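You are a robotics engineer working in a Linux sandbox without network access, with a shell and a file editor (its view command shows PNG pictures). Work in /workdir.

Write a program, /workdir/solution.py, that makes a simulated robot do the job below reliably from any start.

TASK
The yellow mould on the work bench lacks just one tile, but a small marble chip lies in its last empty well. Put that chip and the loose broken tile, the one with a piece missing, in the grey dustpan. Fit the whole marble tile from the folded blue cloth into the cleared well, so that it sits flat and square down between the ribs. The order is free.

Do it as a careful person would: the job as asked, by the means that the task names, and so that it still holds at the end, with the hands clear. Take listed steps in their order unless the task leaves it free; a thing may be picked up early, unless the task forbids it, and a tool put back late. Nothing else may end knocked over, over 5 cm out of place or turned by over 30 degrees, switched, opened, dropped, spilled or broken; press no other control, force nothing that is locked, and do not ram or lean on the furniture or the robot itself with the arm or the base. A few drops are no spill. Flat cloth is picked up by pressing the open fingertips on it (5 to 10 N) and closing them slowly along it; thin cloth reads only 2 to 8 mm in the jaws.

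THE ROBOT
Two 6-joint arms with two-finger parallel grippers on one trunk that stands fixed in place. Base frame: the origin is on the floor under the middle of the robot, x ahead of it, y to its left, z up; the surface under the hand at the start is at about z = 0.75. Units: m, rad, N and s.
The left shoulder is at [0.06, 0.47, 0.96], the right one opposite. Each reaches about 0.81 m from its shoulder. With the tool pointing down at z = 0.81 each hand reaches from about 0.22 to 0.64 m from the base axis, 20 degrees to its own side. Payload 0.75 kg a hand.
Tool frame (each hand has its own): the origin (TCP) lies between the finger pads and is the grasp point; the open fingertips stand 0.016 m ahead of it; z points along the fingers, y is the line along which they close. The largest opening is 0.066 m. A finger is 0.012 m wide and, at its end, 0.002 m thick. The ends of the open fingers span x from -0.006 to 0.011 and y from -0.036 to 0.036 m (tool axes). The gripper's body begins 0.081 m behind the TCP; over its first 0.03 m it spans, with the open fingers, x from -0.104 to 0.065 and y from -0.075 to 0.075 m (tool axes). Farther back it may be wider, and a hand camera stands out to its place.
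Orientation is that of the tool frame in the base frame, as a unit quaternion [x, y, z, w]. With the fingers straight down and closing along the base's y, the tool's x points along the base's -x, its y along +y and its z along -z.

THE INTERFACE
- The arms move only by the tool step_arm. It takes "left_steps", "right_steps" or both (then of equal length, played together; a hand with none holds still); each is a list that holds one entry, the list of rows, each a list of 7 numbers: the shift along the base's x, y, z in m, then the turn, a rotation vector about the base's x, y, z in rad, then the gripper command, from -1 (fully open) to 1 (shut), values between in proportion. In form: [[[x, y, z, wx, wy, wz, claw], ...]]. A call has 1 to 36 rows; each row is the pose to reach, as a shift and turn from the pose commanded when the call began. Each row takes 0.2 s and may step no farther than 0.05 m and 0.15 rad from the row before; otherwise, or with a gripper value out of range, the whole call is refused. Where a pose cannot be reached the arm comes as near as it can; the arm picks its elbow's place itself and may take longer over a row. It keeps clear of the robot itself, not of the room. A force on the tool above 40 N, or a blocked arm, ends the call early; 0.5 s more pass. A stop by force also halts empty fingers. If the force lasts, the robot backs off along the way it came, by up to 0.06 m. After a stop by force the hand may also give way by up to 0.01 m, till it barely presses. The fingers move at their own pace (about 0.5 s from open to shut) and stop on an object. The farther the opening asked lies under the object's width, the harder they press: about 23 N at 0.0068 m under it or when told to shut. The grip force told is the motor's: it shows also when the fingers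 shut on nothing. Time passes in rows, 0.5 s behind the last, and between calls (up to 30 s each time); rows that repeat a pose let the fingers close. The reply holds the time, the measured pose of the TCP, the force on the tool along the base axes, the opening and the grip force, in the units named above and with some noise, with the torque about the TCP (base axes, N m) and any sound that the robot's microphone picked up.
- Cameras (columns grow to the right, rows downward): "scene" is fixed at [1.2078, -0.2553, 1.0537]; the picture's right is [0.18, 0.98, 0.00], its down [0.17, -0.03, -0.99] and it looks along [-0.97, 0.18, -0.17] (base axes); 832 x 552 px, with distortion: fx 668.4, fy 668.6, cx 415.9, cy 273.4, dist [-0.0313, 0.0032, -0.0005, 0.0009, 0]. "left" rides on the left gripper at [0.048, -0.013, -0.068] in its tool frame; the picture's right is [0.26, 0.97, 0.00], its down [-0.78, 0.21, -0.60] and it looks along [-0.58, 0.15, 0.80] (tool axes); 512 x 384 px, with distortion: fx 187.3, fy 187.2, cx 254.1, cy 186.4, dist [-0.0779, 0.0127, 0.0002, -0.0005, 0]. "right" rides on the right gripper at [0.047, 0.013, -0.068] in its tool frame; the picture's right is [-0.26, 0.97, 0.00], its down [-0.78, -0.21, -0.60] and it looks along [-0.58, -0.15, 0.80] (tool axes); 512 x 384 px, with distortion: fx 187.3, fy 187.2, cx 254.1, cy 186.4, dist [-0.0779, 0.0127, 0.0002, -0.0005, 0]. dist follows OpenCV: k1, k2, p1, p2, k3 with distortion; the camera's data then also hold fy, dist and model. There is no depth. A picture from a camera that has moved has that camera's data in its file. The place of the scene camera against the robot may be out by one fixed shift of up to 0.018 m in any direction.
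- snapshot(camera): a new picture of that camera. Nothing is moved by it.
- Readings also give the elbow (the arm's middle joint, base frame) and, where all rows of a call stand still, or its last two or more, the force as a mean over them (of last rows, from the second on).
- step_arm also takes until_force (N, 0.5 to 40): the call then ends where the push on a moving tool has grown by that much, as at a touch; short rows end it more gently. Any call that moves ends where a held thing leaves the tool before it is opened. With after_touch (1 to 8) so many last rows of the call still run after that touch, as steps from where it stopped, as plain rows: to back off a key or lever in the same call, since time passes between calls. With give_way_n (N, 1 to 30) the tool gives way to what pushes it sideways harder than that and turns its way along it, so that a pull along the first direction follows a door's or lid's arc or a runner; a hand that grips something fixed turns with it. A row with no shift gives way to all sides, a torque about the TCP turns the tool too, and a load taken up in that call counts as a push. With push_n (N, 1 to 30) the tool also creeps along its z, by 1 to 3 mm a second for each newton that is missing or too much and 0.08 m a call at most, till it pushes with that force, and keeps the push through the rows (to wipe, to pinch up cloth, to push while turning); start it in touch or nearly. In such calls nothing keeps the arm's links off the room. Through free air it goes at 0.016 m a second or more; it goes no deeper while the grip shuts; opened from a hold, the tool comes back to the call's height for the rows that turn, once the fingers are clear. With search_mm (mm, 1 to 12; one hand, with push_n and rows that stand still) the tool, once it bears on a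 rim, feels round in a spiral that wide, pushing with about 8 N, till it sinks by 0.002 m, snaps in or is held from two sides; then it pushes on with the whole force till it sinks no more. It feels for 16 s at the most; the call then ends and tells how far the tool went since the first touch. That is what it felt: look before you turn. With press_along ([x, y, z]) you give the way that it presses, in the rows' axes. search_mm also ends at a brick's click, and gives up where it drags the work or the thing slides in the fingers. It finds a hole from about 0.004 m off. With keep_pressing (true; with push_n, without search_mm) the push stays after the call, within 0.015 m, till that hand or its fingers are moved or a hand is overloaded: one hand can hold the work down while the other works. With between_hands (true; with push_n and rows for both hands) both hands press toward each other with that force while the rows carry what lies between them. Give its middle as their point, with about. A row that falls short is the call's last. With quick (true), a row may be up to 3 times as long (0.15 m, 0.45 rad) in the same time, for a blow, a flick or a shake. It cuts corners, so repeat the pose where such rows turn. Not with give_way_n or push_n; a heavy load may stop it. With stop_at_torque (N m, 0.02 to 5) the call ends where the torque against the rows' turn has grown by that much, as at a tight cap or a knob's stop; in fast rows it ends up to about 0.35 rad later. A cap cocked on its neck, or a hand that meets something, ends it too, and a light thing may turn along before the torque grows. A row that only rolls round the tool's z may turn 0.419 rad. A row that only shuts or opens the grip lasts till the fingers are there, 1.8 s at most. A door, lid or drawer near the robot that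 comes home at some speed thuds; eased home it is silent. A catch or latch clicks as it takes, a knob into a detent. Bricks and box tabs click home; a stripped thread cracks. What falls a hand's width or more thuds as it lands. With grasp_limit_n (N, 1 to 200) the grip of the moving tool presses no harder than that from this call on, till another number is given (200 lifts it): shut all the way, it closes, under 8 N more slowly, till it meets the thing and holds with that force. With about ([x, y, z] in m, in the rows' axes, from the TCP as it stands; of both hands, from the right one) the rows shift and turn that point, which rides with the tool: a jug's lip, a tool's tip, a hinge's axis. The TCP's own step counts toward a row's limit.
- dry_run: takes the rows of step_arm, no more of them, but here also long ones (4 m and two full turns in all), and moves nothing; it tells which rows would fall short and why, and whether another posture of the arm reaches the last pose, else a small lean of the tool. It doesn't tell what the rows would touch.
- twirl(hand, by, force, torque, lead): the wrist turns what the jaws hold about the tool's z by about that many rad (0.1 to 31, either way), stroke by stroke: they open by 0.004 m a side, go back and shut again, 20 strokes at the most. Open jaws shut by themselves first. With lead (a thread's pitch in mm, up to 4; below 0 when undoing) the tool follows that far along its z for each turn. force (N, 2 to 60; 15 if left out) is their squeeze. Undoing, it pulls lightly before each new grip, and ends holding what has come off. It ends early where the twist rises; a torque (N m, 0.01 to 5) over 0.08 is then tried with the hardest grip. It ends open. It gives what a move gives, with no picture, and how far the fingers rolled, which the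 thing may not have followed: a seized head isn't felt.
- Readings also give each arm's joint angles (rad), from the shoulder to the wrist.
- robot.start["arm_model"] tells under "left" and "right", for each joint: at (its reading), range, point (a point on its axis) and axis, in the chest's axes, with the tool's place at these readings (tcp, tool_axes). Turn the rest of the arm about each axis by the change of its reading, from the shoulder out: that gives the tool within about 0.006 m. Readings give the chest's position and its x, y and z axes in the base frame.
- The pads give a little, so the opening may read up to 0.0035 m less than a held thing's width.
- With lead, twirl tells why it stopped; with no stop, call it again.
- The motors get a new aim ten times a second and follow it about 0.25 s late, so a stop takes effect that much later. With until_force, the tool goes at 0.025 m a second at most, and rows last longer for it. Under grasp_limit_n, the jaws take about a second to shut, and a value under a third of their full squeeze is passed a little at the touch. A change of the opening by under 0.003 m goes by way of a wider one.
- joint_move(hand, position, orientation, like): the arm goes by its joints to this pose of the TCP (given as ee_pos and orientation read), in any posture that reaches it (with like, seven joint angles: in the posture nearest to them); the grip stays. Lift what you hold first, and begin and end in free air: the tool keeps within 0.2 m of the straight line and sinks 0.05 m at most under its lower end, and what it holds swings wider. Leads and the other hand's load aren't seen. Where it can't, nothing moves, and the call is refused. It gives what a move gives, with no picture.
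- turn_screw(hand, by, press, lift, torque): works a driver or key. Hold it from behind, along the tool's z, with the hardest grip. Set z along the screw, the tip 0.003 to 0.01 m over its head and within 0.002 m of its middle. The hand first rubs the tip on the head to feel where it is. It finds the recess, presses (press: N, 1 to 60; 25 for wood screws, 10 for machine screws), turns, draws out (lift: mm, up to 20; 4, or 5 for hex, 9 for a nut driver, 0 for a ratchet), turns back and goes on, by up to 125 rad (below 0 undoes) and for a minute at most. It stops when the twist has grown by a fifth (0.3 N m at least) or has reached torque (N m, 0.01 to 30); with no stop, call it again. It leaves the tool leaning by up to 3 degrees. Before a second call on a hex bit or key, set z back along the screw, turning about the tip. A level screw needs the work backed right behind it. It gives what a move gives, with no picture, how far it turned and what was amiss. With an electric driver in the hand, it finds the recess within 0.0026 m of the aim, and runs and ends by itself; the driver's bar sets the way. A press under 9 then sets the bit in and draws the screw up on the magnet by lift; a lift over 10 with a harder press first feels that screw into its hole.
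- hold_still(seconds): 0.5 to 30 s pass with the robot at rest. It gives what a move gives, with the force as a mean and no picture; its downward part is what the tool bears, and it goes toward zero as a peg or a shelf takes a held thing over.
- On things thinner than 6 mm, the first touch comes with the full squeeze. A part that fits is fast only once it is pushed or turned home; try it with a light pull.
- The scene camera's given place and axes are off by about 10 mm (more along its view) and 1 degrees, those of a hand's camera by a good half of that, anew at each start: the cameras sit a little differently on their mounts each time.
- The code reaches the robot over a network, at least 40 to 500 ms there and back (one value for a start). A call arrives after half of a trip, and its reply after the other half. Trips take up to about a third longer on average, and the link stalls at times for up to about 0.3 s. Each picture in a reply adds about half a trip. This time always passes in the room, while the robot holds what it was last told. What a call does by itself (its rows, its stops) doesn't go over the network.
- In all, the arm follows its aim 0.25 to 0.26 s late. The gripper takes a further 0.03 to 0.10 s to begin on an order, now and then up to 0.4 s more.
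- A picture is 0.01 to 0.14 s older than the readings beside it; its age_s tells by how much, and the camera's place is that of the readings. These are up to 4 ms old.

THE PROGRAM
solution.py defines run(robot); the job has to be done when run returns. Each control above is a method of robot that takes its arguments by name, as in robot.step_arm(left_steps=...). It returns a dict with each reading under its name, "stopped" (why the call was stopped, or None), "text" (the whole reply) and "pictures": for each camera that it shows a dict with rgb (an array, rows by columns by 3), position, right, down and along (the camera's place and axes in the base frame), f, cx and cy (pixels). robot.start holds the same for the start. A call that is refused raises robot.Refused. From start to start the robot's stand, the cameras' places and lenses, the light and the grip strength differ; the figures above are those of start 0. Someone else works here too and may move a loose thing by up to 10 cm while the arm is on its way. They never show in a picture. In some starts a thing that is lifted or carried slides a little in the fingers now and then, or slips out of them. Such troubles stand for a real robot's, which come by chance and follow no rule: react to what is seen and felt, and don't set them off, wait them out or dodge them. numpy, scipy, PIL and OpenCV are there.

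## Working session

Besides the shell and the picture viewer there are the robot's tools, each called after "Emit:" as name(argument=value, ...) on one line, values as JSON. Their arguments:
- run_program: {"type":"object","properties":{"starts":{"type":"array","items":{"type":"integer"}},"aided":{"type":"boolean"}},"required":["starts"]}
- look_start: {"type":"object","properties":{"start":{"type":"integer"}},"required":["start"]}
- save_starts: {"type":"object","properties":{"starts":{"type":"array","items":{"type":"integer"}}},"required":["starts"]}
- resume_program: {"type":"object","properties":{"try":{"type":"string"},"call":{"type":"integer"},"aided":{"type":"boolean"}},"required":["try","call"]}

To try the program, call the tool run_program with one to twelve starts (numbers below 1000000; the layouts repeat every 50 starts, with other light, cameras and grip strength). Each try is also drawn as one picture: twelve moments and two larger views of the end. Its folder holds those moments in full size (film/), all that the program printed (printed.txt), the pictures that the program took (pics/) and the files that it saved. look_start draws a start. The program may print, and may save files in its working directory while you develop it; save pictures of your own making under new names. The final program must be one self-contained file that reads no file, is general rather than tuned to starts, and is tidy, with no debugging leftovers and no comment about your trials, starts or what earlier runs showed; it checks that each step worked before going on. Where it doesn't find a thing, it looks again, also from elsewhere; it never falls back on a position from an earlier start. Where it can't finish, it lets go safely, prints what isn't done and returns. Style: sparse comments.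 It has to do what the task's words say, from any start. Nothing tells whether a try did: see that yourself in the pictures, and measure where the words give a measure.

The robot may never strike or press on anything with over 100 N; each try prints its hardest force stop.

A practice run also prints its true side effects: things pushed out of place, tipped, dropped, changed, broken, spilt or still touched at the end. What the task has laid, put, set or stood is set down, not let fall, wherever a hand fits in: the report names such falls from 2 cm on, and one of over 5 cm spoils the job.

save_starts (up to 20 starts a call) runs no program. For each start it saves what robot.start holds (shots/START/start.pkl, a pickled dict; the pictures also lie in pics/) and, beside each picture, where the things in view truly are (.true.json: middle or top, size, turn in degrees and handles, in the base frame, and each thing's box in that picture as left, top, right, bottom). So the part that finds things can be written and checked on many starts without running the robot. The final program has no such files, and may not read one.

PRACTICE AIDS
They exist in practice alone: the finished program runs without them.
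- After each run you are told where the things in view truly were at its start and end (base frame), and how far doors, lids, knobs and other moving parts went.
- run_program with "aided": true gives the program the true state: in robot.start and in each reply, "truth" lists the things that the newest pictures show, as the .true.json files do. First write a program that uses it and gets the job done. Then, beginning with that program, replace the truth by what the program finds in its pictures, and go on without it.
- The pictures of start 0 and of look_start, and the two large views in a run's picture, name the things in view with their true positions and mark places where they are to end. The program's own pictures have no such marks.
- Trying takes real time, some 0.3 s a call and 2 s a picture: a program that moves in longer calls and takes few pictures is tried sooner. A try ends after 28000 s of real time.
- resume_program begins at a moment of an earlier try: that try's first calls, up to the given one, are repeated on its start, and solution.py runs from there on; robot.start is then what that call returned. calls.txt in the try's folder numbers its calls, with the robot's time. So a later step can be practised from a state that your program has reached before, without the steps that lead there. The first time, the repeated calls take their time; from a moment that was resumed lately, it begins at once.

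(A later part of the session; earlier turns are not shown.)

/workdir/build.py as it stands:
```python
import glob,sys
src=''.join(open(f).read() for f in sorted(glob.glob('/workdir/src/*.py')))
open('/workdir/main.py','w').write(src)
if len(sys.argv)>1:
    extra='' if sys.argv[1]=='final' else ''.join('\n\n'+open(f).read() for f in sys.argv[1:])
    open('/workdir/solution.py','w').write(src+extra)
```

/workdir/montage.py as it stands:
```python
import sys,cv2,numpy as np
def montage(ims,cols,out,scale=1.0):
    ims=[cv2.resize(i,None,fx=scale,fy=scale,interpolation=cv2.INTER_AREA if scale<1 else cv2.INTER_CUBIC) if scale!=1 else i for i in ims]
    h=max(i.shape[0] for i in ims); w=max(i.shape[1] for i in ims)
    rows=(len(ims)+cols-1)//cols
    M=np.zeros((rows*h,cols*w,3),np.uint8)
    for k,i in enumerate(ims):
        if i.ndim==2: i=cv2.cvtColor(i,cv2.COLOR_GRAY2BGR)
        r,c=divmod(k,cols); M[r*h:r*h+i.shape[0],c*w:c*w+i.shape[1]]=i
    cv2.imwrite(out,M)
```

```bash
cd /workdir && cat src/d_hand.py src/e_things.py
```

```text
SAFE_HEIGHT = 0.085
LEANS = np.radians(np.arange(0, 46, 3))
# Views for the calibration: the point looked at (y toward the arm's side), the distance and a turn of the hand.
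SURVEY = [(-0.08, 0.12, 0.2, 0.5), (-0.08, 0.27, 0.19, -0.4), (-0.15, 0.2, 0.13, -0.3),
          (-0.11, 0.11, 0.11, 0.8), (-0.01, 0.1, 0.1, 0.0), (-0.11, 0.02, 0.11, -0.3)]


class Hand:
    """One arm, steered in the mould's frame by where its tool truly is."""

    def __init__(self, robot, side):
        self.robot, self.side = robot, side
        self.sign = 1 if side == "left" else -1
        self.chain = Chain(robot.start, side)
        self.read(robot.start)
        self.told_mounts = [inv(self.told) @ View(robot.start["pictures"][side]).told]
        self.nominal = self.mount = self.told_mounts[0]
        self.model = np.zeros(14)
        self.fix = np.eye(4)
        self.sightings = []
        self.white = None
        self.claw, self.held = -1.0, 0.0
        self.way = np.ones(6)
        self.trim = np.zeros(6)
        self.anchor()

    def read(self, reply):
        turn = Rotation.from_quat(reply[self.side + "_orientation"]).as_matrix()
        self.told = pose(turn, reply[self.side + "_ee_pos"])
        angles = np.array(reply[self.side + "_joint angles"])[JOINTS]
        q = self.chain.inverse(self.told, angles)
        self.q = angles if q is None else q
        self.width = reply[self.side + "_gripper_width"]

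    def parts(self, model):
        """The base in the mould's frame, the joints' zero errors and the camera on the hand."""
        return level(model[:3], model[3]), np.r_[0, model[4:8], 0], twist(model[8:]) @ self.nominal

    def camera(self, q, model=None):
        base, errors, camera = self.parts(self.model if model is None else model)
        return base @ self.chain.forward(q + errors) @ camera

    @property
    def tool(self):
        return self.camera(self.q) @ self.fix @ inv(self.mount)

    @property
    def tip(self):
        return apply(self.tool, TIP)

    @property
    def shoulder(self):
        return apply(self.parts(self.model)[0], self.chain.points[1])

    def angles(self, tool, near=None):
        base, errors, camera = self.parts(self.model)
        goal = inv(base) @ tool @ self.mount @ inv(camera @ self.fix)
        q = self.chain.inverse(goal, (self.q if near is None else near) + errors)
        return None if q is None else q - errors

    def reaches(self, tool):
        if norm(apply(tool, self.chain.wrist) - self.shoulder) > self.chain.stretch + 0.012:
            return False
        q = self.angles(tool)
        if q is None or q[2] < ELBOW_BEND or q[4] < 0.15:
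            return False
        return np.all((q > self.chain.limits[:, 0] + 0.04) & (q < self.chain.limits[:, 1] - 0.04))

    def lead(self, q, way):
        """How far each joint's aim has to lie ahead of it, against weight and friction."""
        tool, axes, points = self.chain.links(q)
        radial = np.cross(axes[1], [0, 0, 1])
        reach, overhang = (points[4] - points[1]) @ radial, (tool[:3, 3] - points[4]) @ radial
        sag = np.array([0, 0.057 * reach + 0.03 * overhang - 0.003, 0.007, 0, 0, 0])
        friction = np.array([0.0025, 0.007 + 0.029 * reach, 0.005, 0.0028, 0.003, 0.003])
        return way * friction - sag + self.trim

    def anchor(self):
        """Send an absolute pose, so that the commanded pose is known. Needs free air."""
        self.way = np.ones(6)
        self.aim = self.q + self.lead(self.q, 0 * self.way)
        T = self.chain.forward(self.aim)
        self.read(self.robot.joint_move(hand=self.side, position=T[:3, 3].tolist(),
                                        orientation=Rotation.from_matrix(T[:3, :3]).as_quat().tolist(),
                                        like=np.insert(self.aim, 2, 0.0).tolist()))

    def send(self, aims):
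        for first in range(0, len(aims), 36):
            origin = self.chain.forward(self.aim)
            rows = []
            for aim in aims[first:first + 36]:
                T = self.chain.forward(aim)
                row = np.r_[T[:3, 3] - origin[:3, 3], rotvec(T[:3, :3] @ origin[:3, :3].T), self.claw]
                rows.append(row.tolist())
            reply = self.robot.step_arm(**{self.side + "_steps": [rows]})
            self.read(reply)
            self.aim = aim
            if reply["stopped"]:
                self.back_off()
                raise Trouble(f"the {self.side} arm stopped: {reply['stopped']}")
            if self.width < 0.6 * self.held:
                raise Trouble(f"the {self.side} hand has lost its load")

    def back_off(self):
        rows = [[0, 0, z, 0, 0, 0, self.claw] for z in (0.012, 0.024, 0.033)]
        self.read(self.robot.step_arm(**{self.side + "_steps": [rows]}))
        self.anchor()

    def follow(self, tools, speed=0.02, free=True):
        """Go through the tool poses, at most `speed` m a row. `free`: nothing is touched at the end."""
        path, last = [self.q], self.tool
        for tool in tools:
            span = max(norm(tool[:3, 3] - last[:3, 3]), 0.2 * norm(rotvec(inv(last) @ tool)))
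            count = max(1, int(np.ceil(span / speed)))
            for k in range(1, count + 1):
                q = self.angles(between(last, tool, k / count), path[-1])
                if q is not None:
                    path.append(q)
            if q is None:
                raise OutOfReach(f"the {self.side} arm can't get there")
            last = tool
        aims, way, turned = [self.aim], self.way, self.q
        driven = np.zeros(6, bool)
        for before, q in zip(path, path[1:]):
            moves = (np.abs(q - turned) > 0.0007) | (driven & ((q - turned) * way > 0))
            new = np.where(moves, np.sign(q - turned), way)
            driven, turned = driven | moves, np.where(moves, q, turned)
            stops = [before, q] if len(aims) == 1 or new[1] != way[1] else [q]
            way = new
            for stop in stops:
                aim, start = np.where(driven, stop + self.lead(stop, way), aims[-1]), aims[-1]
                jump = untwist(inv(self.chain.forward(start)) @ self.chain.forward(aim))
                count = int(max(norm(jump[:3]) / 0.04, norm(jump[3:]) / 0.13)) + 1
                aims += [start + (aim - start) * k / count for k in range(1, count + 1)]
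        self.way = way
        self.send(aims[1:] + aims[-1:])
        miss = path[-1] - self.q
        if norm(self.tool[:3, 3] - last[:3, 3]) > 0.02:
            self.back_off()
            raise Trouble(f"the {self.side} arm fell short")
        if free:
            self.trim = np.clip(self.trim + 0.3 * miss * driven, -0.015, 0.015)

    def settle(self, tool, tolerance, speed=0.01, tries=6):
        """Go to the pose and correct till the fingertips are within `tolerance` (m) of it."""
        corners = TIP + [[0, 0, 0], [0.02, 0.024, 0], [-0.02, -0.024, 0]]
        for _ in range(tries):
            self.follow([tool], speed)
            if np.abs(apply(self.tool, corners) - apply(tool, corners)).max() < tolerance:
                return True
        return False

    def travel(self, tool):
        """Go to the pose by way of a height that clears the things on the bench."""
        lifted = [shift(z=max(0.0, SAFE_HEIGHT - apply(T, TIP)[2])) @ T for T in (self.tool, tool)]
        near = norm((tool - self.tool)[:2, 3]) < 0.02 and norm(rotvec(inv(self.tool) @ tool)) < 0.2
        self.follow([tool] if near else lifted + [tool], 0.03)

    def grip(self, width):
        self.claw, self.held = float(np.clip(1 - 2 * width / OPEN, -1, 1)), 0.0
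        self.send([self.aim] * 3)

    def snap(self):
        view = View(self.robot.snapshot(camera=self.side)["pictures"][self.side])
        self.told_mounts.append(inv(self.told) @ view.told)
        return view

    def look(self, rough=False):
        """Take a picture and place its camera, by the mould where that shows."""
        view = self.snap()
        mask_fingers(view, self.mount, self.width)
        q = self.chain.inverse(view.told @ inv(self.nominal), self.q)
        self.q = self.q if q is None else q
        predicted = self.camera(self.q)
        X, count, info = fit_ribs(view, inv(predicted), (12, 9, 6, 4, 3, 2) if rough else (5, 3, 2))
        self.fix = np.eye(4)
        view.on_mould = count >= 40 and norm(inv(X)[:3, 3] - predicted[:3, 3]) < (0.03 if rough else 0.015)
        if view.on_mould:
            noise = camera_noise(X, info)
            doubt = np.diag([0.001] * 3 + [0.004] * 3) ** 2
            self.fix = twist(doubt @ np.linalg.solve(doubt + noise, untwist(inv(X @ predicted))))
            self.sightings.append((view.told, X, noise))
        view.T, view.white = predicted @ self.fix, self.white
        return view

    def heading(self, point):
        x, y, _ = point - self.shoulder
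        return np.arctan2(y, x)

    def leaned(self, tool, pivot):
        """The pose, leaned about `pivot` no more than the arm needs to reach it."""
        axis = -rot([0, 0, self.heading(pivot)])[:, 1]
        for lean in LEANS:
            candidate = pose(rot(lean * axis), pivot) @ pose(place=-np.asarray(pivot)) @ tool
            if self.reaches(candidate):
                return candidate
        raise OutOfReach(f"the {self.side} arm can't get there")

    def vantage(self, point, distance, turn=0.0):
        """A pose whose fingers point at `point` from that distance."""
        return self.leaned(pointing_down(point, self.heading(point)) @ twist([0, 0, -distance, 0, 0, -turn]), point)

    def park(self):
        base = self.parts(self.model)[0]
        self.travel(base @ pointing_down([0.33, 0.36 * self.sign, BENCH_GUESS + 0.24]))
        return True

    def orient(self):
        """Find the mould, and learn from several views of it how the arm truly stands."""
        for x, y, yaw in ((0.34, 0.16, -0.3), (0.42, 0.25, -0.7), (0.28, 0.3, 0.0), (0.45, 0.1, 0.2)):
            base = self.parts(self.model)[0]
            self.follow([base @ pointing_down([x, y * self.sign, BENCH_GUESS + 0.24], yaw * self.sign)], 0.035)
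            view = self.snap()
            mount = find_mount([view], self.nominal, self.width)
            self.mount = self.mount if mount is None else mount
            mask_fingers(view, self.mount, self.width)
            X = find_mould(view, BENCH_GUESS + RIB_HEIGHT)
            if X is not None:
                break
        else:
            raise Trouble("the mould is not to be seen")
        self.sightings = [(view.told, X, camera_noise(X, fit_ribs(view, X, (2,))[2]))]
        base = inv(level((view.told @ X)[:3, 3], yaw_of(view.told @ X)))
        self.model[:4] = *base[:3, 3], yaw_of(base)
        self.calibrate()
        view.T, views = inv(X), [view]
        for x, y, distance, turn in SURVEY:
            self.follow([self.vantage([x, y * self.sign, 0], distance, turn * self.sign)], 0.035)
            views.append(self.look(rough=True))
            self.calibrate()
        mount = find_mount(views, self.nominal, self.width)
        if mount is None or len(self.sightings) < 4:
            raise Trouble(f"the {self.side} camera can't be calibrated")
        self.mount, self.white = mount, bench_colour(views)
        for view in views:
            view.white = self.white
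        return views

    def calibrate(self):
        """Fit the arm's errors to all sightings of the mould."""
        mounts = np.array(self.told_mounts)
        self.nominal = pose(Rotation.from_matrix(mounts[:, :3, :3]).mean().as_matrix(), mounts[:, :3, 3].mean(0))
        floor = np.diag([0.0004] * 3 + [0.001] * 3) ** 2
        data = [(self.chain.inverse(told @ inv(self.nominal), self.q), X, inv(np.linalg.cholesky(noise + floor)))
                for told, X, noise in self.sightings]
        expected = np.r_[np.zeros(8), untwist(self.mount @ inv(self.nominal))]
        spread = np.array([np.inf] * 4 + [0.015, 0.02, 0.04, 0.03] + [0.002] * 3 + [0.012, 0.012, 0.04])

        def residuals(model):
            seen = [weight @ untwist(X @ self.camera(q, model)) for q, X, weight in data if q is not None]
            return np.concatenate(seen + [(model - expected) / spread])

        self.model = least_squares(residuals, self.model, x_scale=0.01, loss="soft_l1", f_scale=3.0).x
        self.fix = np.eye(4)


def camera_noise(X, info):
    """Covariance of the camera's pose, in its own frame, from a fit of the mould at X."""
    R = X[:3, :3]
    carry = np.block([[R, np.cross(X[:3, 3], R.T).T], [np.zeros((3, 3)), R]])
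    return 0.5 ** 2 * carry @ inv(info + np.eye(6)) @ carry.T


BENCH = -RIB_HEIGHT
TILE_TOP = THICK - WELL_DEPTH
# The dustpan's frame: origin in the middle of its floor, x toward its lip.
PAN_BACK, PAN_TAPER, PAN_GATE, PAN_FRONT, PAN_LIP, PAN_SIDE = -0.08, -0.03, 0.065, 0.089, 0.131, 0.121
PAN_FLOOR, PAN_WALL, PAN_HANDLE = BENCH + 0.005, BENCH + 0.053, BENCH + 0.066
CLOTH = BENCH + 0.02


def tints(plan, white):
    """Brightness, redness and blueness against the bench's colour."""
    c = np.log(plan.rgb + 8) - white
    return c[..., 1], c[..., 0] - c[..., 1], c[..., 2] - c[..., 1]


def bench_colour(views):
    colours = []
    for view in views:
        plan = Plan(view, shift(z=BENCH), 0.26, 0.004)
        around = plan.seen & (plan.x > -0.2) & (np.maximum(np.abs(plan.x), np.abs(plan.y)) > 0.172)
        colours.append(np.log(plan.rgb[around] + 8))
    colours = np.vstack(colours)
    red = colours[:, 0] - colours[:, 1]
    return np.median(colours[red > np.percentile(red, 60)], 0)


def find_well(views):
    """The middle of the mould's one orange cell, or None."""
    scores = {}
    for view in views:
        plan = Plan(view, np.eye(4), INNER, 0.002)
        orange = tints(plan, view.white)[2] < -0.18
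        for x in CENTRES:
            for y in CENTRES:
                cell = (np.abs(plan.x - x) < 0.02) & (np.abs(plan.y - y) < 0.02)
                if plan.seen[cell].mean() > 0.8:
                    scores.setdefault((x, y), []).append(orange[cell].mean())
    best = max(scores, key=lambda cell: np.median(scores[cell]), default=None)
    return np.r_[best, 0] if best and np.median(scores[best]) > 0.4 else None


def find_dustpan(view):
    """The dustpan's frame, by its black lip and the grey floor behind that, or None."""
    step = 0.004
    plan = Plan(view, level([view.T[0, 3] + 0.05, view.T[1, 3], PAN_FLOOR], 0), (0.32, 0.4), step)
    light, red, blue = tints(plan, view.white)
    neutral = (red > -0.165) & (red < -0.05) & (blue < 0.2) & (blue > 0.02)
    usable = plan.seen & (np.abs(plan.points[..., :2]).max(-1) > INNER + RIM)
    dark, grey = usable & neutral & (light < -0.42), usable & neutral & (light >= -0.42)
    lip_votes = np.where(dark, 1.0, -1.0 * plan.seen).astype(np.float32)
    floor_votes = np.where(grey, 1.0, -1.0 * plan.seen).astype(np.float32)
    x, y = np.mgrid[-42:43, -42:43] * step
    depth = PAN_LIP - PAN_FRONT

    def vote(yaw):
        u, v = np.cos(yaw) * x + np.sin(yaw) * y, np.abs(np.cos(yaw) * y - np.sin(yaw) * x)
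        lip = (np.abs(u) < depth / 2) & (v < PAN_SIDE)
        rim = (np.abs(u) < depth / 2 + 0.012) & (v < PAN_SIDE + 0.012) & ~lip
        floor = (u < -depth / 2) & (u > -0.11) & (v < PAN_SIDE - 0.01)
        on_lip, around, behind = (cv2.filter2D(votes, -1, (area / area.sum()).astype(np.float32),
                                               borderType=cv2.BORDER_CONSTANT)
                                  for votes, area in ((lip_votes, lip), (dark.astype(np.float32), rim),
                                                      (floor_votes, floor)))
        score = np.where((on_lip > 0.3) & (behind > 0.1), on_lip - 0.7 * around + 0.5 * behind, 0)
        return score.max(), yaw, plan.points.reshape(-1, 3)[score.argmax()]

    score, yaw, _ = max((vote(a) for a in np.radians(np.arange(-180, 180, 8))), key=lambda v: v[0])
    if score < 0.65:
        return None
    _, yaw, lip = max((vote(yaw + a) for a in np.radians(np.arange(-5, 6))), key=lambda v: v[0])
    return level(lip, yaw) @ shift(-PAN_FRONT - depth / 2)


def bounding_box(outline):
    """The frame and the two sides of the least rectangle round a level outline."""
    corners = cv2.boxPoints(cv2.minAreaRect((outline[:, :2] * 1000).astype(np.float32))) / 1000
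    a, b = corners[1] - corners[0], corners[2] - corners[1]
    return level([*corners.mean(0), outline[0, 2]], np.arctan2(a[1], a[0])), np.array([norm(a), norm(b)])


def contours(mask):
    return cv2.findContours(mask.astype(np.uint8), cv2.RETR_EXTERNAL, cv2.CHAIN_APPROX_NONE)[0]


def find_cloth(view):
    """The box of the folded cloth's top, or None."""
    plan = Plan(view, shift(*view.T[:2, 3], CLOTH), 0.25, 0.002)
    blue = ((tints(plan, view.white)[2] > 0.3) & plan.seen & (plan.points[..., 0] > -0.3)).astype(np.uint8)
    contour = max(contours(cv2.morphologyEx(blue, cv2.MORPH_OPEN, np.ones((5, 5)))), key=cv2.contourArea, default=None)
    if contour is None or not 0.018 < cv2.contourArea(contour) * plan.step ** 2 < 0.028:
        return None
    return bounding_box(plan.place(contour[:, 0, 1], contour[:, 0, 0]))


class Site:
    """The mould, the dustpan and the cloth, as heights over the bench's plan."""

    def __init__(self, well):
        self.well, self.pan, self.cloth = well, None, None

    def on_cloth(self, points):
        if self.cloth is None:
            return np.zeros(points.shape[:-1], bool)
        frame, sides = self.cloth
        return np.all(np.abs(apply(inv(frame), points)[..., :2]) < sides / 2, -1)

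    def in_well(self, points):
        return np.abs(points[..., :2] - self.well[:2]).max(-1) < WELL / 2

    def in_pan(self, points):
        x, y, _ = np.moveaxis(apply(inv(self.pan), points), -1, 0)
        return (x > PAN_BACK) & (x < PAN_FRONT - 0.01) & (np.abs(y) < PAN_SIDE)

    def ground(self, points):
        out = np.abs(points[..., :2]).max(-1)
        z = np.select([self.in_well(points), out < INNER, out < INNER + RIM, self.on_cloth(points)],
                      [-WELL_DEPTH, TILE_TOP, 0.0, CLOTH], BENCH)
        return z if self.pan is None else np.where(self.in_pan(points), PAN_FLOOR, z)

    def top(self, points):
        if self.pan is None:
            return self.ground(points)
        x, y, _ = np.moveaxis(apply(inv(self.pan), points), -1, 0)
        within = (x > PAN_BACK - 0.008) & (x < PAN_LIP) & (np.abs(y) < PAN_SIDE + 0.008)
        wall = within & ((x < PAN_BACK + 0.018) | (np.abs(y) > PAN_SIDE - 0.012))
        handle = (x > PAN_BACK - 0.14) & (x < PAN_BACK) & (np.abs(y) < 0.022)
        walls = np.interp(x, [PAN_TAPER, PAN_LIP], [PAN_WALL, PAN_FLOOR])
        return np.maximum(self.ground(points), np.select([handle, wall, within], [PAN_HANDLE, walls, PAN_FLOOR], BENCH))

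    def way_into_pan(self, start, spot):
        """Corners of a low way to the spot: round the dustpan's back and in where its side has tapered off."""
        x, y, _ = apply(inv(self.pan), start)
        behind, outside = min(x, PAN_BACK - 0.058), np.sign(y) * (PAN_SIDE + 0.065)
        corners = [(behind, y), (behind, outside)] if x < PAN_BACK and abs(y) < PAN_SIDE + 0.03 else []
        if x < PAN_BACK or abs(y) > PAN_SIDE:
            corners += [(PAN_GATE - 0.04, outside), (PAN_GATE, 0.75 * outside), (PAN_GATE, 0.4 * outside)]
        return apply(self.pan, [(*corner, 0) for corner in corners + [spot]])

    def room(self, points, margin=0.0):
        """The least height of the points over what lies under them or within `margin` of that."""
        points = points[points[:, 2] < points[:, 2].min() + PAN_HANDLE - BENCH]
        around = margin * np.array([[0, 0, 0], [1, 0, 0], [-1, 0, 0], [0, 1, 0], [0, -1, 0]])
        return np.min(points[:, None, 2] - self.top(points[:, None] + around))


class Piece:
    """A flat bit of marble, by the outline of its top. `middle` lies on its underside."""

    def __init__(self, outline, tilt=np.eye(3)):
        self.outline, self.tilt = outline, tilt
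        flat = outline @ tilt
        moments = cv2.moments((flat[:, :2] * 1000).astype(np.float32))
        self.area = moments["m00"]
        self.middle = tilt @ np.r_[np.array([moments["m10"], moments["m01"]]) / self.area / 1000, flat[0, 2] - THICK]
        box, self.sides = bounding_box(flat)
        self.box = pose(tilt) @ box
        self.by_change = False

    @property
    def kind(self):
        short, long = sorted(self.sides)
        fill = self.area / (1e6 * short * long)
        if 35 < self.area < 300 and long < 0.026 and short > 0.004 and fill > 0.5:
            return "chip"
        if 0.04 < short and long < 0.062 and fill > 0.84:
            return "tile"
        if 1150 < self.area < 2100 and long < 0.075 and 0.5 < fill <= 0.84:
            return "broken tile"
        return None


def marble_colour(plan, white, site):
    """Where the plan shows marble, and where that tells it from the ground: not over the laid tiles."""
    light, red, blue = tints(plan, white)
    in_well = site.in_well(plan.points)
    by_pan = site.pan is None or norm(plan.points - site.pan[:3, 3], axis=-1) < 0.3
    marble = (red < np.where(in_well, 0.04, np.where(by_pan, -0.175, -0.125))) & (blue > -0.2) & (blue < 0.27)
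    return marble & (light > -1.3), in_well | (np.abs(plan.points[..., :2]).max(-1) > INNER + RIM / 2)


def marble_pieces(view, site, centre, half):
    """The loose pieces within `half` of `centre`, off the mould or in its empty well."""
    step = 0.0005 if np.max(half) < 0.1 else 0.001
    plan = Plan(view, shift(centre[0], centre[1]), half, step)
    plan.rgb = cv2.GaussianBlur(plan.rgb, (0, 0), 0.0006 / step)
    marble, telling = marble_colour(plan, view.white, site)
    brush = lambda size: cv2.getStructuringElement(cv2.MORPH_ELLIPSE, (int(size / step) | 1,) * 2)
    marble = cv2.morphologyEx((marble & telling & plan.seen).astype(np.uint8), cv2.MORPH_OPEN, brush(0.003))
    marble = cv2.morphologyEx(marble, cv2.MORPH_CLOSE, brush(0.005))
    hidden = np.pad(~(plan.seen & telling)[1:-1, 1:-1], 1, constant_values=True)
    hidden = cv2.dilate(hidden.astype(np.uint8), np.ones((3, 3)))
    pieces, eye = [], view.T[:3, 3]
    for contour in contours(marble):
        columns, rows = contour[:, 0].T
        if cv2.contourArea(contour) * step ** 2 < 30e-6 or hidden[rows, columns].mean() > 0.05:
            continue
        outline = plan.place(rows, columns)
        at = lambda ground: eye + (outline - eye) * (1 - (ground + THICK / 2) / eye[2])
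        ground = CLOTH if site.on_cloth(at(CLOTH).mean(0)) else min(site.ground(outline.mean(0)), 0.0)
        pieces.append(Piece(at(ground) + [0, 0, THICK / 2]))
    return pieces


def find_changed(view, before, site, shape, near):
    """A piece of that shape that has come to lie on the mould since the same view was taken `before`.

    Gives a score, which is over 0.8 for a clear find, and the piece.
    """
    step = 0.0008
    now, then = (Plan(v, shift(near[0], near[1], TILE_TOP + THICK / 2), 0.11, step) for v in (view, before))
    seen = now.seen & then.seen
    if seen.mean() < 0.2:
        return 0.0, None
    new, old = (cv2.GaussianBlur(np.log(plan.rgb + 20), (0, 0), 1.2) for plan in (now, then))
    change = new - old - np.median((new - old)[seen], 0)
    clear = 0.08 + 2 * norm(np.gradient(old.mean(2)), axis=0)
    shade = np.clip(change.mean(2), -0.3, 0)
    other = np.minimum(norm(change - shade[..., None], axis=2) / clear, 1)
    marble, telling = marble_colour(now, view.white, site)
    evidence = (np.where(telling, marble, other - (1 - other) * np.minimum(-shade / clear, 1)) * seen).astype(np.float32)
    allowed = seen & (np.abs(now.points[..., :2]).max(-1) < INNER + RIM + 0.02)
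    outline = (shape.outline - shape.middle) @ shape.tilt
    size = int(norm(outline, axis=1).max() / step) + 8
    tries = []
    for yaw in np.radians(np.arange(0, 360, 5)):
        corners = (outline @ rot([0, 0, -yaw]) / step + size)[:, 1::-1]
        inside = cv2.fillPoly(np.zeros((2 * size + 1,) * 2, np.uint8), [np.round(corners).astype(np.int32)], 1)
        ring = cv2.dilate(inside, cv2.getStructuringElement(cv2.MORPH_ELLIPSE, (11, 11))) - inside
        score = cv2.filter2D(evidence, -1, (inside / inside.sum() - ring / ring.sum()).astype(np.float32)) * allowed
        tries.append((score.max(), yaw, now.points.reshape(-1, 3)[score.argmax()]))
    score, yaw, middle = max(tries, key=lambda t: t[0])
    piece = Piece(apply(level([*middle[:2], site.ground(middle)], yaw), outline))
    piece.by_change = True
    return score, piece
```

```bash
cd /workdir && cat src/f_grasp.py src/g_tile.py
```

```text
def hand_points(width):
    """Points on the outside of the fingers, the gripper's body and the camera (tool frame)."""
    points = [[TIP[0] + a * (0.0052 + 0.33 * h), side * (width / 2 + b * (0.002 + 0.42 * h)), TIP[2] - h]
              for h in (0, 0.004, 0.008, 0.016, 0.03, 0.045, 0.06, 0.08)
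              for a in (-1, 0, 1) for b in (0, 1) for side in (-1, 1)]
    points += [[x, y, -0.081] for x in np.linspace(-0.104, 0.065, 12) for y in np.linspace(-0.075, 0.075, 11)]
    points += [[x, y, -0.055] for x in (0.03, 0.05, 0.07) for y in (-0.035, -0.015, 0.0, 0.015, 0.035)]
    return np.array(points)


def low_grasp(middle, heading, lean):
    """The pose in which the pads touch the ground and their lowest part lies beside `middle`."""
    tool = pointing_down(middle, heading, lean)
    pad = apply(tool, [TIP + [a * (0.0052 + 0.33 * h), 0, -h]
                       for a in np.linspace(-1, 1, 11) for h in np.arange(0, 0.008, 0.0005)])
    lowest = pad[:, 2].min()
    centre = pad[pad[:, 2] < lowest + 0.004].mean(0)
    return shift(*middle - [centre[0], centre[1], lowest]) @ tool


def pinches(piece):
    """Ways to pinch the piece, as (cost, frame, span), the surest first. The jaws close along the frame's y."""
    found = []
    for heading in np.radians(np.arange(-180, 180, 3)):
        frame = pose(piece.tilt @ rot([0, 0, heading]), piece.middle)
        x, y, _ = apply(inv(frame), piece.outline).T
        half = min(0.007, 0.25 * np.ptp(x))
        for along in np.linspace(-0.38, 0.38, 17) * np.ptp(x):
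            cuts = [y[np.abs(x - along - d) < 0.0008] for d in (-half, 0, half)]
            if min(len(cut) for cut in cuts) < 2:
                continue
            sides = np.array([[cut.min(), cut.max()] for cut in cuts])
            slant = np.sqrt(np.mean((np.diff(sides, axis=0) / half) ** 2))
            span = np.ptp(sides)
            if slant < 0.55 and 0.005 < span < OPEN - 0.011:
                middle = shift(along, (sides.min() + sides.max()) / 2)
                found.append((3 * slant + 1.5 * abs(along) / np.ptp(x), frame @ middle, span))
    return sorted(found, key=lambda pinch: pinch[0])


def plan_grasp(hand, site, piece, missed=()):
    """The tool's pose and the opening to come down with, or None. Poses like the `missed` ones are shunned."""
    best, least = None, np.inf
    leans = [(lean, low_grasp(np.zeros(3), 0, lean)) for lean in LEANS[LEANS < 0.7]]
    for cost, frame, span in pinches(piece):
        if cost >= least:
            break
        turn = abs(wrap(yaw_of(frame) - hand.heading(piece.middle)))
        opening = min(OPEN, span + 0.014)
        points = hand_points(opening)
        for lean, grasp in leans:
            tool = frame @ grasp
            total = cost + 0.15 * turn + 2.5 * lean
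            total += sum(norm((T - tool)[:3, 3]) < 0.015 and abs(T[:3, 1] @ tool[:3, 1]) > 0.95 for T in missed)
            if total >= least or turn > 2.4:
                break
            rise = max(0.0, -site.room(apply(tool, points), 0.003))
            total += 400 * max(0.0, rise - 0.001)
            if rise < 0.004 and total < least and hand.reaches(tool):
                best, least = (shift(z=rise) @ tool, opening), total
    return best


SQUARE = TILE / 2 * np.array([[1, 1, 0], [-1, 1, 0], [-1, -1, 0], [1, -1, 0]])
UNDERSIDE = SQUARE - [0, 0, THICK]
LYING = np.array([0.01, 0.01, 0.01, 0.003, 0.003, 0.1])
LOOSE = np.array([0.01, 0.01, 0.01, 0.2, 0.2, 0.1])


def fit_edges(view, top, spread):
    """The pose of the whole tile's top, from its outline against a coloured ground, or None."""
    X = inv(view.T) @ top
    prior = X, spread
    colours = [view.rgb[..., k] - view.rgb[..., 1] for k in (0, 2)]
    points, directions = [], []
    for a, b in zip(SQUARE, np.roll(SQUARE, -1, 0)):
        side_shows = (inv(X)[:3, 3] - a) @ (a + b) > 0
        points.append(np.linspace(a, b, 34)[3:-3] - [0, 0, THICK * side_shows])
        directions.append(np.tile((b - a) / TILE, (28, 1)))
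    points, directions = np.vstack(points), np.vstack(directions)
    for reach in (8, 5, 3, 2):
        u, normals = view.lines(X, points, directions)
        offsets = np.arange(-reach - 3, reach + 3.01, 0.25)
        chroma = np.stack([profiles(colour, u, normals, offsets) for colour in colours], -1)
        change = chroma[:, -8:].mean(1) - chroma[:, :8].mean(1)
        contrast = norm(change, axis=1)
        ramp = gaussian_filter1d((chroma * change[:, None]).sum(-1), 4, order=1)
        offset, step = peaks(ramp[:, 12:-12], offsets[12:-12])
        found = u + offset[:, None] * normals
        good = view.sees(found + 3 * normals) & view.sees(found - 3 * normals) & (contrast > 12) & (step > 0)
        X, residual, _ = view.align(X, points, found, normals, 1.0 * good, reach / 3, prior)
    per_side = (good & (np.abs(residual) < 0.7)).reshape(4, -1).sum(1)
    return view.T @ X if per_side.min() >= 8 and per_side.sum() >= 60 else None


def whole_tile(top):
    outline = np.vstack([np.linspace(a, b, 96) for a, b in zip(SQUARE, np.roll(SQUARE, -1, 0))])
    return Piece(apply(top, outline), top[:3, :3] @ rot([0, 0, -yaw_of(top)]))


def grain(view, frame, half, size):
    """The marble's pattern in a plane, at about that size (m), and where it is seen."""
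    plan = Plan(view, frame, half, min(size, 0.001) / 1.2)
    grey, seen = np.log(plan.rgb.mean(2) + 30), plan.seen.astype(np.float32)
    fine, coarse = (cv2.GaussianBlur(grey * seen, (0, 0), s / plan.step)
                    / (cv2.GaussianBlur(seen, (0, 0), s / plan.step) + 1e-3) for s in (size, 4 * size))
    return (fine - coarse) * seen, plan


class Face:
    """The whole tile's own pattern, to follow it where its outline doesn't show."""
    HALF = TILE / 2 - 0.002

    def __init__(self, view, top):
        self.patterns = {size: grain(view, top, self.HALF, size) for size in (0.001, 0.0005)}

    def fit(self, view, top, spread=LOOSE):
        """Refine the pose of the top. Gives it and the match (1 at best)."""
        for size, (known, plan) in self.patterns.items():
            use = plan.seen & grain(view, top, self.HALF, size)[1].seen
            if use.mean() < 0.4:
                return top, 0.0
            known = known[use] / norm(known[use])

            def residuals(d):
                pattern = grain(view, top @ twist(d), self.HALF, size)[0][use]
                return np.r_[100 * (pattern / (norm(pattern) + 1e-9) - known), d / spread]

            d, steps = np.zeros(6), np.diag([1.5e-4] * 3 + [6e-3] * 3)
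            for _ in range(6):
                J = np.stack([(residuals(d + e) - residuals(d - e)) / (2 * e.sum()) for e in steps], 1)
                d -= np.linalg.lstsq(J, residuals(d), rcond=None)[0]
            match = 1 - norm(residuals(d)[:-6] / 100) ** 2 / 2
            top = top @ twist(d)
        return top, match

    def find(self, view, guess, reach):
        """Search within `reach` (m) of the guess, at any turn, also aslant. Gives the top's pose, or None."""
        known = self.patterns[0.001][0]
        middle = (len(known) - 1) / 2
        turned = {yaw: cv2.warpAffine(known, cv2.getRotationMatrix2D((middle, middle), yaw, 1), known.shape)
                  for yaw in range(0, 360, 5)}
        slants = [0.5 * rot([0, 0, k * np.pi / 4])[0] for k in range(8)]
        for tilts in ([np.zeros(3)], slants):
            tries = []
            for tilt in tilts:
                pattern, plan = grain(view, guess @ pose(rot(tilt)), reach + self.HALF, 0.001)
                for yaw, template in turned.items():
                    score = cv2.matchTemplate(pattern, template, cv2.TM_CCOEFF_NORMED)
                    place = plan.place(*np.array(np.unravel_index(score.argmax(), score.shape)) + middle)
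                    tries.append((score.max(), pose(plan.frame[:3, :3] @ rot([0, 0, np.radians(yaw)]), place)))
            for _, T in sorted(tries, key=lambda t: -t[0])[:3]:
                top, match = self.fit(view, T)
                if match > 0.6:
                    return self.fit(view, top)[0]
        return None
```

```bash
cd /workdir && cat src/h_job.py; cat dev/head.py dev/full.py dev/e8.py dev/e9.py
```

```text
TRIES, NUDGES = 12, 5
CLEARANCE = 0.01
# Where the scrap is laid, in the dustpan's frame.
SPOTS = {"broken tile": (0.01, 0.02), "chip": (0.01, -0.05)}
# Where to look for a thing: a shift from its last place, and the distance.
SEARCH = [(0, 0, 0.11), (0.07, 0, 0.11), (-0.05, 0, 0.11), (0, 0.1, 0.11), (0, -0.1, 0.11),
          (0.05, 0.2, 0.18), (0.05, -0.2, 0.18)]
PAN_SEARCH = [(0.04, 0, 0.17), (0.1, 0, 0.2), (0, 0.1, 0.22), (0, -0.1, 0.22), (-0.08, 0, 0.22)]
QUARTERS = np.arange(-1, 3) * np.pi / 2


class Job:
    def __init__(self, robot):
        self.troubles = Trouble, robot.Refused, np.linalg.LinAlgError
        self.left, self.right = Hand(robot, "left"), Hand(robot, "right")
        self.site = self.face = self.load = None
        self.surveys, self.shapes, self.missed = {}, {}, []
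        self.near = {"broken tile": np.array([-0.1, 0.25, 0]), "tile": np.array([-0.1, -0.35, 0])}

    def survey(self, hand):
        views = hand.orient()
        if self.site is None:
            well = find_well(views)
            if well is None:
                raise Trouble("no empty well is to be seen")
            self.site, self.near["chip"] = Site(well), well
        self.surveys[hand] = [view for view in views[1:] if view.on_mould]
        for view in views:
            if hand is self.left:
                self.site.pan = find_dustpan(view) if self.site.pan is None else self.site.pan
            else:
                self.site.cloth = self.site.cloth or find_cloth(view)
            kind = "broken tile" if hand is self.left else "tile"
            piece = self.piece_in(view, kind, self.near[kind], 0.25)
            self.near[kind] = piece.middle if piece else self.near[kind]
            chip = self.piece_in(view, "chip", self.site.well, 0.03) if hand is self.left else None
            if chip:
                self.shapes["chip"] = chip
        return True

    def inspect(self, hand, tool):
        if hand.claw > -1:
            hand.grip(OPEN)
        hand.travel(tool)
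        view = hand.look()
        if hand is self.right:
            self.site.cloth = find_cloth(view) or self.site.cloth
        return view

    def piece_in(self, view, kind, near, half):
        pieces = sorted(marble_pieces(view, self.site, near, half), key=lambda p: norm(p.middle - near))
        if kind == "tile" and self.face:
            guesses = [(p.middle, 0.02) for p in pieces if 400 < p.area < 3000][:1] + [(near, min(half, 0.08))]
            for (x, y, z), reach in guesses:
                top = self.face.find(view, shift(x, y, max(z, 0) + THICK / 2), reach)
                if top is not None:
                    return whole_tile(top)
        elif kind == "tile":
            cloth = self.site.cloth
            pieces = [p for p in pieces if cloth and norm(p.middle - cloth[0][:3, 3]) < 0.15]
        return next((p for p in pieces if p.kind == kind), None)

    def locate(self, hand, kind):
        """Look where the piece was last, then round about. On the laid tiles it may show only as a change."""
        near = self.near[kind]
        patch = near + np.pad(np.mgrid[-2:3, -2:3].reshape(2, -1).T * 0.02, ((0, 0), (0, 1)))
        worth = lambda view: view.sees(view.project(patch)).mean() / norm(view.T[:3, 3] - near)
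        earlier = sorted(self.surveys[hand], key=worth, reverse=True)[:4] if kind in self.shapes else []
        fresh = [(near + [x, y, 0], distance) for x, y, distance in SEARCH]
        on_mould = np.abs(near[:2]).max() < INNER + RIM and kind != "tile"
        best = 0.0, None
        for stand in earlier + fresh if on_mould else fresh[:1] + earlier + fresh[1:]:
            again = isinstance(stand, View)
            try:
                view = self.inspect(hand, stand.T @ inv(hand.mount) if again else hand.vantage(*stand))
            except OutOfReach:
                continue
            piece = self.piece_in(view, kind, near, 0.2)
            if piece:
                best = np.inf, piece
            elif again:
                best = max(best, find_changed(view, stand, self.site, self.shapes[kind], near), key=lambda b: b[0])
            if best[0] > 0.8:
                break
        if best[0] < 0.4:
            raise Trouble(f"the {kind} is not to be seen")
        self.near[kind] = best[1].middle
        self.shapes.setdefault(kind, best[1])
        return best[1]

    def locate_pan(self):
        known = level([0, 0.3, 0], 0) if self.site.pan is None else self.site.pan
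        for x, y, distance in PAN_SEARCH:
            try:
                pan = find_dustpan(self.inspect(self.left, self.left.vantage(apply(known, [x, y, 0]), distance)))
            except OutOfReach:
                continue
            if pan is not None:
                self.site.pan = pan
                return
        raise Trouble("the dustpan is not to be seen")

    def see_closely(self, view, kind, piece):
        """The piece as the hovering hand sees it. The whole tile's pattern is learnt here."""
        piece = self.piece_in(view, kind, piece.middle, 0.06) or (piece if piece.by_change else None)
        if piece is None:
            raise Trouble(f"the {kind} is no longer where it was")
        if kind == "tile" and not (self.face and self.face.find(view, piece.box, 0.005) is not None):
            top = fit_edges(view, piece.box, LYING)
            if top is not None:
                self.face, piece = Face(view, top), whole_tile(top)
        return piece

    def pick(self, hand, kind, piece):
        """Grasp the piece and lift it. Gives the pose of its top in the tool's frame."""
        for attempt in range(4):
            grasp = plan_grasp(hand, self.site, piece, self.missed)
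            if grasp is None:
                raise Trouble(f"the fingers don't fit round the {kind}")
            tool, opening = grasp
            above = lambda height: pose(place=height * piece.tilt[:, 2]) @ tool
            off = untwist(inv(hand.tool) @ above(0.025))
            if attempt and norm(off[:3]) < 0.004 and norm(off[3:]) < 0.12:
                break
            piece = self.see_closely(self.inspect(hand, above(0.025)), kind, piece)
        self.missed.append(tool)
        hand.grip(opening)
        hand.settle(above(0.011), 0.0015)
        hand.follow([above(0.0003)], 0.004, free=False)
        hand.grip(0)
        if not 0.5 * piece.sides.min() < hand.width < piece.sides.max() + 0.005:
            hand.grip(opening)
            hand.follow([above(0.025)], 0.008)
            raise Trouble(f"the {kind} is not in the jaws")
        self.missed.clear()
        hand.held, to_tool = hand.width, inv(hand.tool)
        self.load = apply(to_tool, np.vstack([piece.outline[::4], piece.outline[::4] - THICK * piece.tilt[:, 2]]))
        hand.follow([shift(z=0.014) @ hand.tool], 0.006)
        return to_tool @ piece.box

    def carry(self, hand, corners, heading):
        """Carry the load low along the corners, and turn the hand upright to that heading."""
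        start, points = hand.tool, np.vstack([self.load, hand_points(hand.width)])
        corners = [hand.tip] + list(corners)
        route = np.vstack([np.linspace(a, b, int(norm(a - b) / 0.015) + 2)[1:] for a, b in zip(corners, corners[1:])])
        tools = []
        for k, point in enumerate(route * [1, 1, 0] + [0, 0, 0.025]):
            turn = between(start, pointing_down(point, heading), min(1.0, k / 11) ** 2)[:3, :3]
            tools.append(hand.leaned(pose(turn, point - turn @ TIP), point))
        margins = np.minimum(0.008, 0.2 * norm((route - hand.tip)[:, :2], axis=1))
        rises = np.array([CLEARANCE - self.site.room(apply(tool, points), m) for tool, m in zip(tools, margins)])
        rises = (rises - 0.008 * np.abs(np.subtract.outer(*[np.arange(len(rises))] * 2))).max(1)
        tools = [shift(z=rise) @ tool for rise, tool in zip(rises, tools)]
        hand.follow([shift(z=max(0.0, apply(tools[0], TIP)[2] - hand.tip[2])) @ start] + tools, 0.02)

    def release(self, hand):
        hand.grip(hand.width + 0.012)
        self.load = None
        hand.follow([shift(z=0.022) @ hand.tool], 0.008)

    def set_down(self, hand):
        points = apply(hand.tool, np.vstack([self.load, hand_points(hand.width)]))
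        hand.follow([shift(z=-self.site.room(points) - 0.001) @ hand.tool], 0.004, free=False)
        self.release(hand)

    def bin(self, kind):
        """One go at a piece of scrap. True when it is seen to lie in the dustpan."""
        hand, site = self.left, self.site
        self.locate_pan()
        piece = self.locate(hand, kind)
        x, y, _ = apply(inv(site.pan), piece.middle)
        well_inside = abs(x) < 0.065 and abs(y) < PAN_SIDE - 0.025
        if well_inside or (site.in_pan(piece.middle) and plan_grasp(hand, site, piece) is None):
            return True
        self.pick(hand, kind, piece)
        corners = site.way_into_pan(hand.tip, SPOTS[kind])
        self.carry(hand, corners, hand.heading(corners[-1]))
        hand.look()
        self.set_down(hand)
        self.near[kind] = corners[-1]
        return False

    def straddle(self, point, headings):
        """The most upright pose at `point` that the right arm reaches with one of the headings."""
        hand = self.right
        handy = [h for h in headings if abs(wrap(h - hand.heading(point))) < 1.6]
        for lean in LEANS:
            for heading in handy:
                tool = low_grasp(point, heading, lean)
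                if hand.reaches(tool):
                    return tool
        raise OutOfReach("the well is out of the right arm's reach")

    def lay_on_well(self, hold):
        """`hold` is the pose of the tile's top in the tool's frame."""
        hand, well = self.right, self.site.well
        upright = self.straddle(well, QUARTERS)

        def over_well(height):
            tool = level((0, 0, 0), -wrap(yaw_of(upright @ hold), np.pi / 2)) @ upright
            underside, fingers = apply(tool @ hold, UNDERSIDE), apply(tool, hand_points(hand.width))
            lowest = min(underside[:, 2].min(), fingers[:, 2].min())
            return shift(*well[:2] - underside.mean(0)[:2], TILE_TOP + height - lowest) @ tool

        self.carry(hand, [well], yaw_of(upright) + np.pi)
        for height in (CLEARANCE, 0.005):
            hand.follow([over_well(height)], 0.008)
            view = hand.look()
            top = self.face.find(view, hand.tool @ hold, 0.008) if self.face else None
            hold = hold if top is None else inv(hand.tool) @ top
        hand.settle(over_well(0.0015), 0.0007, 0.003)
        self.release(hand)
        self.near["tile"] = well

    def tile_at_well(self):
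        """The pose of the tile's top, if it was last seen at the well and is there."""
        well = self.site.well
        if self.face is None or norm((self.near["tile"] - well)[:2]) > 0.012:
            return None
        view = self.inspect(self.right, shift(z=0.025) @ self.straddle(well, QUARTERS))
        return self.face.find(view, shift(*well + [0, 0, 0.004]), 0.015)

    def nudge(self, top):
        """Push the side that rides on a rib into the well, by closing the jaws a little."""
        hand, well = self.right, self.site.well
        corners = apply(top, UNDERSIDE) - well

        def rides(bearing):
            x, _, z = apply(level((0, 0, 0), -bearing), corners).T
            return np.sort(x + 0.5 * z)[-2:].sum()

        bearing = max(QUARTERS, key=rides)
        outward = rot([0, 0, bearing])[:, 0]
        place = well - 0.0025 * outward + [0, 0, TILE_TOP + 0.0013]
        tool = self.straddle(place, [bearing - np.pi / 2, bearing + np.pi / 2])
        self.inspect(hand, shift(z=0.012) @ tool)
        hand.settle(tool, 0.0008, 0.004)
        hand.look()
        pad = TILE - WELL / 2 - 0.0007
        hand.grip(2 * (pad - (hand.tip - well) @ outward))
        hand.grip(OPEN)
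        hand.follow([shift(z=0.022) @ hand.tool], 0.008)

    def fit_tile(self):
        """One go at the whole tile. True when it is seen to sit in the well."""
        hand, well = self.right, self.site.well
        top = self.tile_at_well()
        if top is None:
            piece = self.locate(hand, "tile")
            top = self.tile_at_well()
        for nudges in range(NUDGES + 1):
            if top is None:
                break
            off, askew = np.abs(top[:2, 3] - well[:2]).max(), abs(wrap(yaw_of(top), np.pi / 2))
            if off < 0.002 and apply(top, SQUARE)[:, 2].max() < TILE_TOP + 0.0018:
                return True
            piece = whole_tile(top)
            if off > 0.004 or askew > 0.04 or nudges == NUDGES:
                break
            self.nudge(top)
            top = self.tile_at_well()
        self.lay_on_well(self.pick(hand, "tile", piece))
        return False

    def recover(self, hand, kind):
        """Note where a load is now, set it down if it is still held, and open the hand."""
        try:
            if self.load is not None:
                self.near[kind] = hand.tip * [1, 1, 0]
                if hand.width > 0.6 * hand.held > 0:
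                    self.set_down(hand)
        except self.troubles as trouble:
            print(f"{kind}: {trouble}")
        self.load = None
        hand.grip(OPEN)

    def persist(self, hand, kind, step, tries=TRIES):
        for _ in range(tries):
            try:
                if step():
                    return True
            except self.troubles as trouble:
                print(f"{kind}: {trouble}")
                self.recover(hand, kind)
        return False

    def well_is_clear(self):
        view = self.inspect(self.right, self.right.vantage(self.site.well, 0.08))
        return not any(self.site.in_well(p.middle) for p in marble_pieces(view, self.site, self.site.well, 0.04))

    def work(self, done):
        left, right = self.left, self.right
        self.persist(right, "right hand", right.park, 3)
        if self.persist(left, "mould", lambda: self.survey(left), 3):
            for kind in SPOTS:
                done[kind] = self.persist(left, kind, lambda: self.bin(kind))
        self.persist(left, "left hand", left.park, 3)
        if self.persist(right, "mould", lambda: self.survey(right), 3) and self.persist(right, "well", self.well_is_clear, 2):
            done["tile"] = self.persist(right, "tile", self.fit_tile)
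        self.persist(right, "right hand", right.park, 3)


def run(robot):
    done = {"broken tile": False, "chip": False, "tile": False}
    try:
        Job(robot).work(done)
    except (Trouble, robot.Refused) as trouble:
        print(f"Given up: {trouble}")
    for kind in SPOTS:
        if not done[kind]:
            print(f"Not done: the {kind} is not in the dustpan.")
    if not done["tile"]:
        print("Not done: the whole tile does not sit in the well.")
import pickle, time, functools
np.set_printoptions(precision=1, suppress=True, linewidth=200)
LOG = []
def mm(T): return np.r_[T[:3, 3] * 1000, np.degrees(rotvec(T))]
def dump(): pickle.dump(LOG, open('log.pkl', 'wb'))
_look = Hand.look
def _logged(self, *a, **k):
    v = _look(self, *a, **k)
    w = View.__new__(View); w.__dict__.update(v.__dict__); w.rgb = v.rgb.astype(np.uint8); w.clear = v.clear.astype(np.uint8)
    LOG.append(dict(w.__dict__, side=self.side, mount=self.mount, tool=self.tool, q=self.q, width=self.width, tag=getattr(self, 'tag', ''), truth=getattr(self, 'truth', None)))
    v.index = len(LOG) - 1
    return v
Hand.look = _logged

def _snap(self):
    reply = self.robot.snapshot(camera=self.side)
    self.truth = reply.get('truth')
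    view = View(reply["pictures"][self.side])
    self.told_mounts.append(inv(self.told) @ view.told)
    return view
Hand.snap = _snap

def traced(cls, name, tell):
    f = getattr(cls, name)
    @functools.wraps(f)
    def g(self, *a, **k):
        r = f(self, *a, **k)
        s = tell(self, r, *a)
        if s: print(f'[{len(LOG) - 1}]', name, s)
        return r
    setattr(cls, name, g)
def short(T):
    if T is None: return 'None'
    return f'{(T[:3, 3] - [-.1275, -.0255, 0]) * 1000} yaw {np.degrees(wrap(yaw_of(T), np.pi / 2)):.1f} tilt {np.degrees(T[:2, 2])}'
traced(Job, 'locate', lambda s, r, h, k: f'{k} {r.middle * 1000} {r.area:.0f} {r.by_change} tilt {np.degrees(r.tilt[:2, 2])}')
traced(Job, 'pick', lambda s, r, h, k, p: f'{k} w {h.width * 1000:.1f}')
traced(Face, 'find', lambda s, r, *a: short(r))
traced(Job, 'nudge', lambda s, r, *a: 'done')
_recover = Job.recover
def _rec(self, hand, kind):
    print(f'   at {apply(hand.tool, TIP) * 1000} w {hand.width * 1000:.1f}')
    return _recover(self, hand, kind)
Job.recover = _rec
def resumed(robot):
    if 'arm_model' not in robot.start or 'left' not in robot.start.get('pictures', {}):
        old = pickle.load(open('/workdir/shots/0/start.pkl', 'rb'))
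        robot.start.setdefault('arm_model', old['arm_model'])
        robot.start['pictures'] = {s: robot.snapshot(camera=s)['pictures'][s] for s in ('left', 'right')}
_run = run
def run(robot):
    try:
        _run(robot)
    finally:
        dump()
def run(robot):
    resumed(robot)
    job = Job(robot)
    try:
        h = job.right; job.survey(h)
        print(job.persist(h, 'tile', job.fit_tile))
        h.park()
    finally:
        dump()
def run(robot):
    job = Job(robot)
    rng = np.random.default_rng(int(abs(robot.start['left_ee_pos'][0]) * 1e6))
    try:
        job.right.park()
        h = job.left; job.survey(h); job.locate_pan()
        for v in job.surveys[h]: LOG[v.index]['tag'] = 'ref'
        plans = {'broken tile': [(-0.11, 0.12), (-0.04, 0.11), (0.02, 0.125)],
                 'chip': [(-0.09, 0.01), (-0.065, 0.04), (-0.03, 0.07), (0.0, 0.095), (0.025, 0.13)]}
        for kind, spots in plans.items():
            piece = job.locate(h, kind)
            for spot in spots:
                spot = np.r_[spot + rng.uniform(-0.012, 0.012, 2), 0]
                job.pick(h, kind, piece)
                job.carry(h, [spot], lambda p: h.vantage(p + [0, 0, 0.03]))
                h.look()
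                out = apply(h.tool, job.load[:len(job.load) // 2]); out[:, 2] = TILE_TOP + THICK
                job.set_down(h)
                aside = lambda view: norm(view.T[:2, 3] + 0.25 * view.T[2, 3] * view.T[:2, 2] - spot[:2]) + 0.5 * view.T[2, 3]
                for ref in sorted(job.surveys[h], key=aside)[:2]:
                    v = job.inspect(h, ref.T @ inv(h.mount))
                    LOG[v.index].update(ref=ref.index, kind=kind, spot=spot, shape=job.shapes[kind].outline, laid=out)
                d = np.vstack([np.linspace(a, b, 4, endpoint=False) for a, b in zip(out, np.roll(out, -1, 0))])
                piece = Piece(d, False)
            job.pick(h, kind, piece)
            job.carry(h, apply(job.site.pan, [(GATE, -0.17, 0), (GATE, -0.07, 0), (*SPOTS[kind], 0)]), lambda p: h.vantage(p + [0, 0, 0.03]))
            job.set_down(h)
    except Trouble as e:
        print('TROUBLE', e, apply(h.tool, TIP))
    finally:
        dump()
```

```bash
cd /workdir && python3 build.py dev/head.py dev/full.py && python3 -c "import solution" && ls runs | tail -5 && cat dv.py stub.py
```

```text
019_start11
019_start12
019_start13
019_start8
019_start9
import pickle,time,json,glob
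from main import *
from montage import montage
np.set_printoptions(precision=1,suppress=True,linewidth=220)
WELL0=np.array([-.1275,-.0255,0])
def mm(T): return np.r_[T[:3, 3] * 1000, np.degrees(rotvec(T))]
def load(run):
    out=[]
    for e in pickle.load(open(f'runs/{run}/log.pkl','rb')):
        if 'rgb' not in e: continue
        v=View.__new__(View); v.__dict__.update(e); v.rgb=v.rgb.astype(np.float32); v.clear=v.clear.astype(np.float32); out.append(v)
    for side in ('left','right'):
        V=[v for v in out if v.side==side]
        w=next((v.white for v in V if v.white is not None),None)
        for v in V: v.white=w
    return out
def bgr(v): return np.ascontiguousarray(v.rgb.astype(np.uint8)[:,:,::-1])
def show(p,grid=None,k=1):
    im=cv2.resize(np.ascontiguousarray(p.rgb.astype(np.uint8)[:,:,::-1]),None,fx=k,fy=k)
    if grid:
      for ax,n in enumerate(p.count):
        c=p.frame[ax,3]
        for g in np.arange(np.ceil((c-n*p.step)/grid),(c+n*p.step)/grid):
            i=int(round(((g*grid-c)/p.step+n)*k))
            if ax==0: cv2.line(im,(0,i),(8,i),(255,0,0),1); cv2.putText(im,'%d'%round(g*grid*1000),(10,i+4),0,.35,(255,0,0))
            else: cv2.line(im,(i,0),(i,8),(255,0,0),1); cv2.putText(im,'%d'%round(g*grid*1000),(i-10,20),0,.35,(255,0,0))
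    return im
def draw(im,p,pts,col=(0,0,255),k=1):
    q=apply(inv(p.frame),pts)[:,:2]/p.step+p.count
    cv2.polylines(im,[np.round(q[:,::-1]*k*8).astype(np.int32)],True,col,1,cv2.LINE_AA,3)
    return im
from dv import *
class Stub:
    Refused=KeyError
    def __init__(s,n):
        s.start=pickle.load(open(f'shots/{n}/start.pkl','rb'))
        s.well=[t for t in json.load(open(f'shots/{n}/pics/000_scene.true.json'))['things'] if 'well' in t['name']][0]['top']
    def joint_move(s,**k): return s.start
def job_at(n):
    r=Stub(n); j=Job(r); j.site=Site(WELL0); j.site.pan=level([-.035,.287,PAN_FLOOR],0)
    j.site.cloth=(level([-.105,-.432,CLOTH],0),np.array([.152,.152]))
    for h in (j.left,j.right):
        h.model[:3]=WELL0-[r.well[0],r.well[1],0.758]
        h.q=h.angles(h.vantage(np.array([-.13,.19*h.sign,0]),.1))
    return j
```

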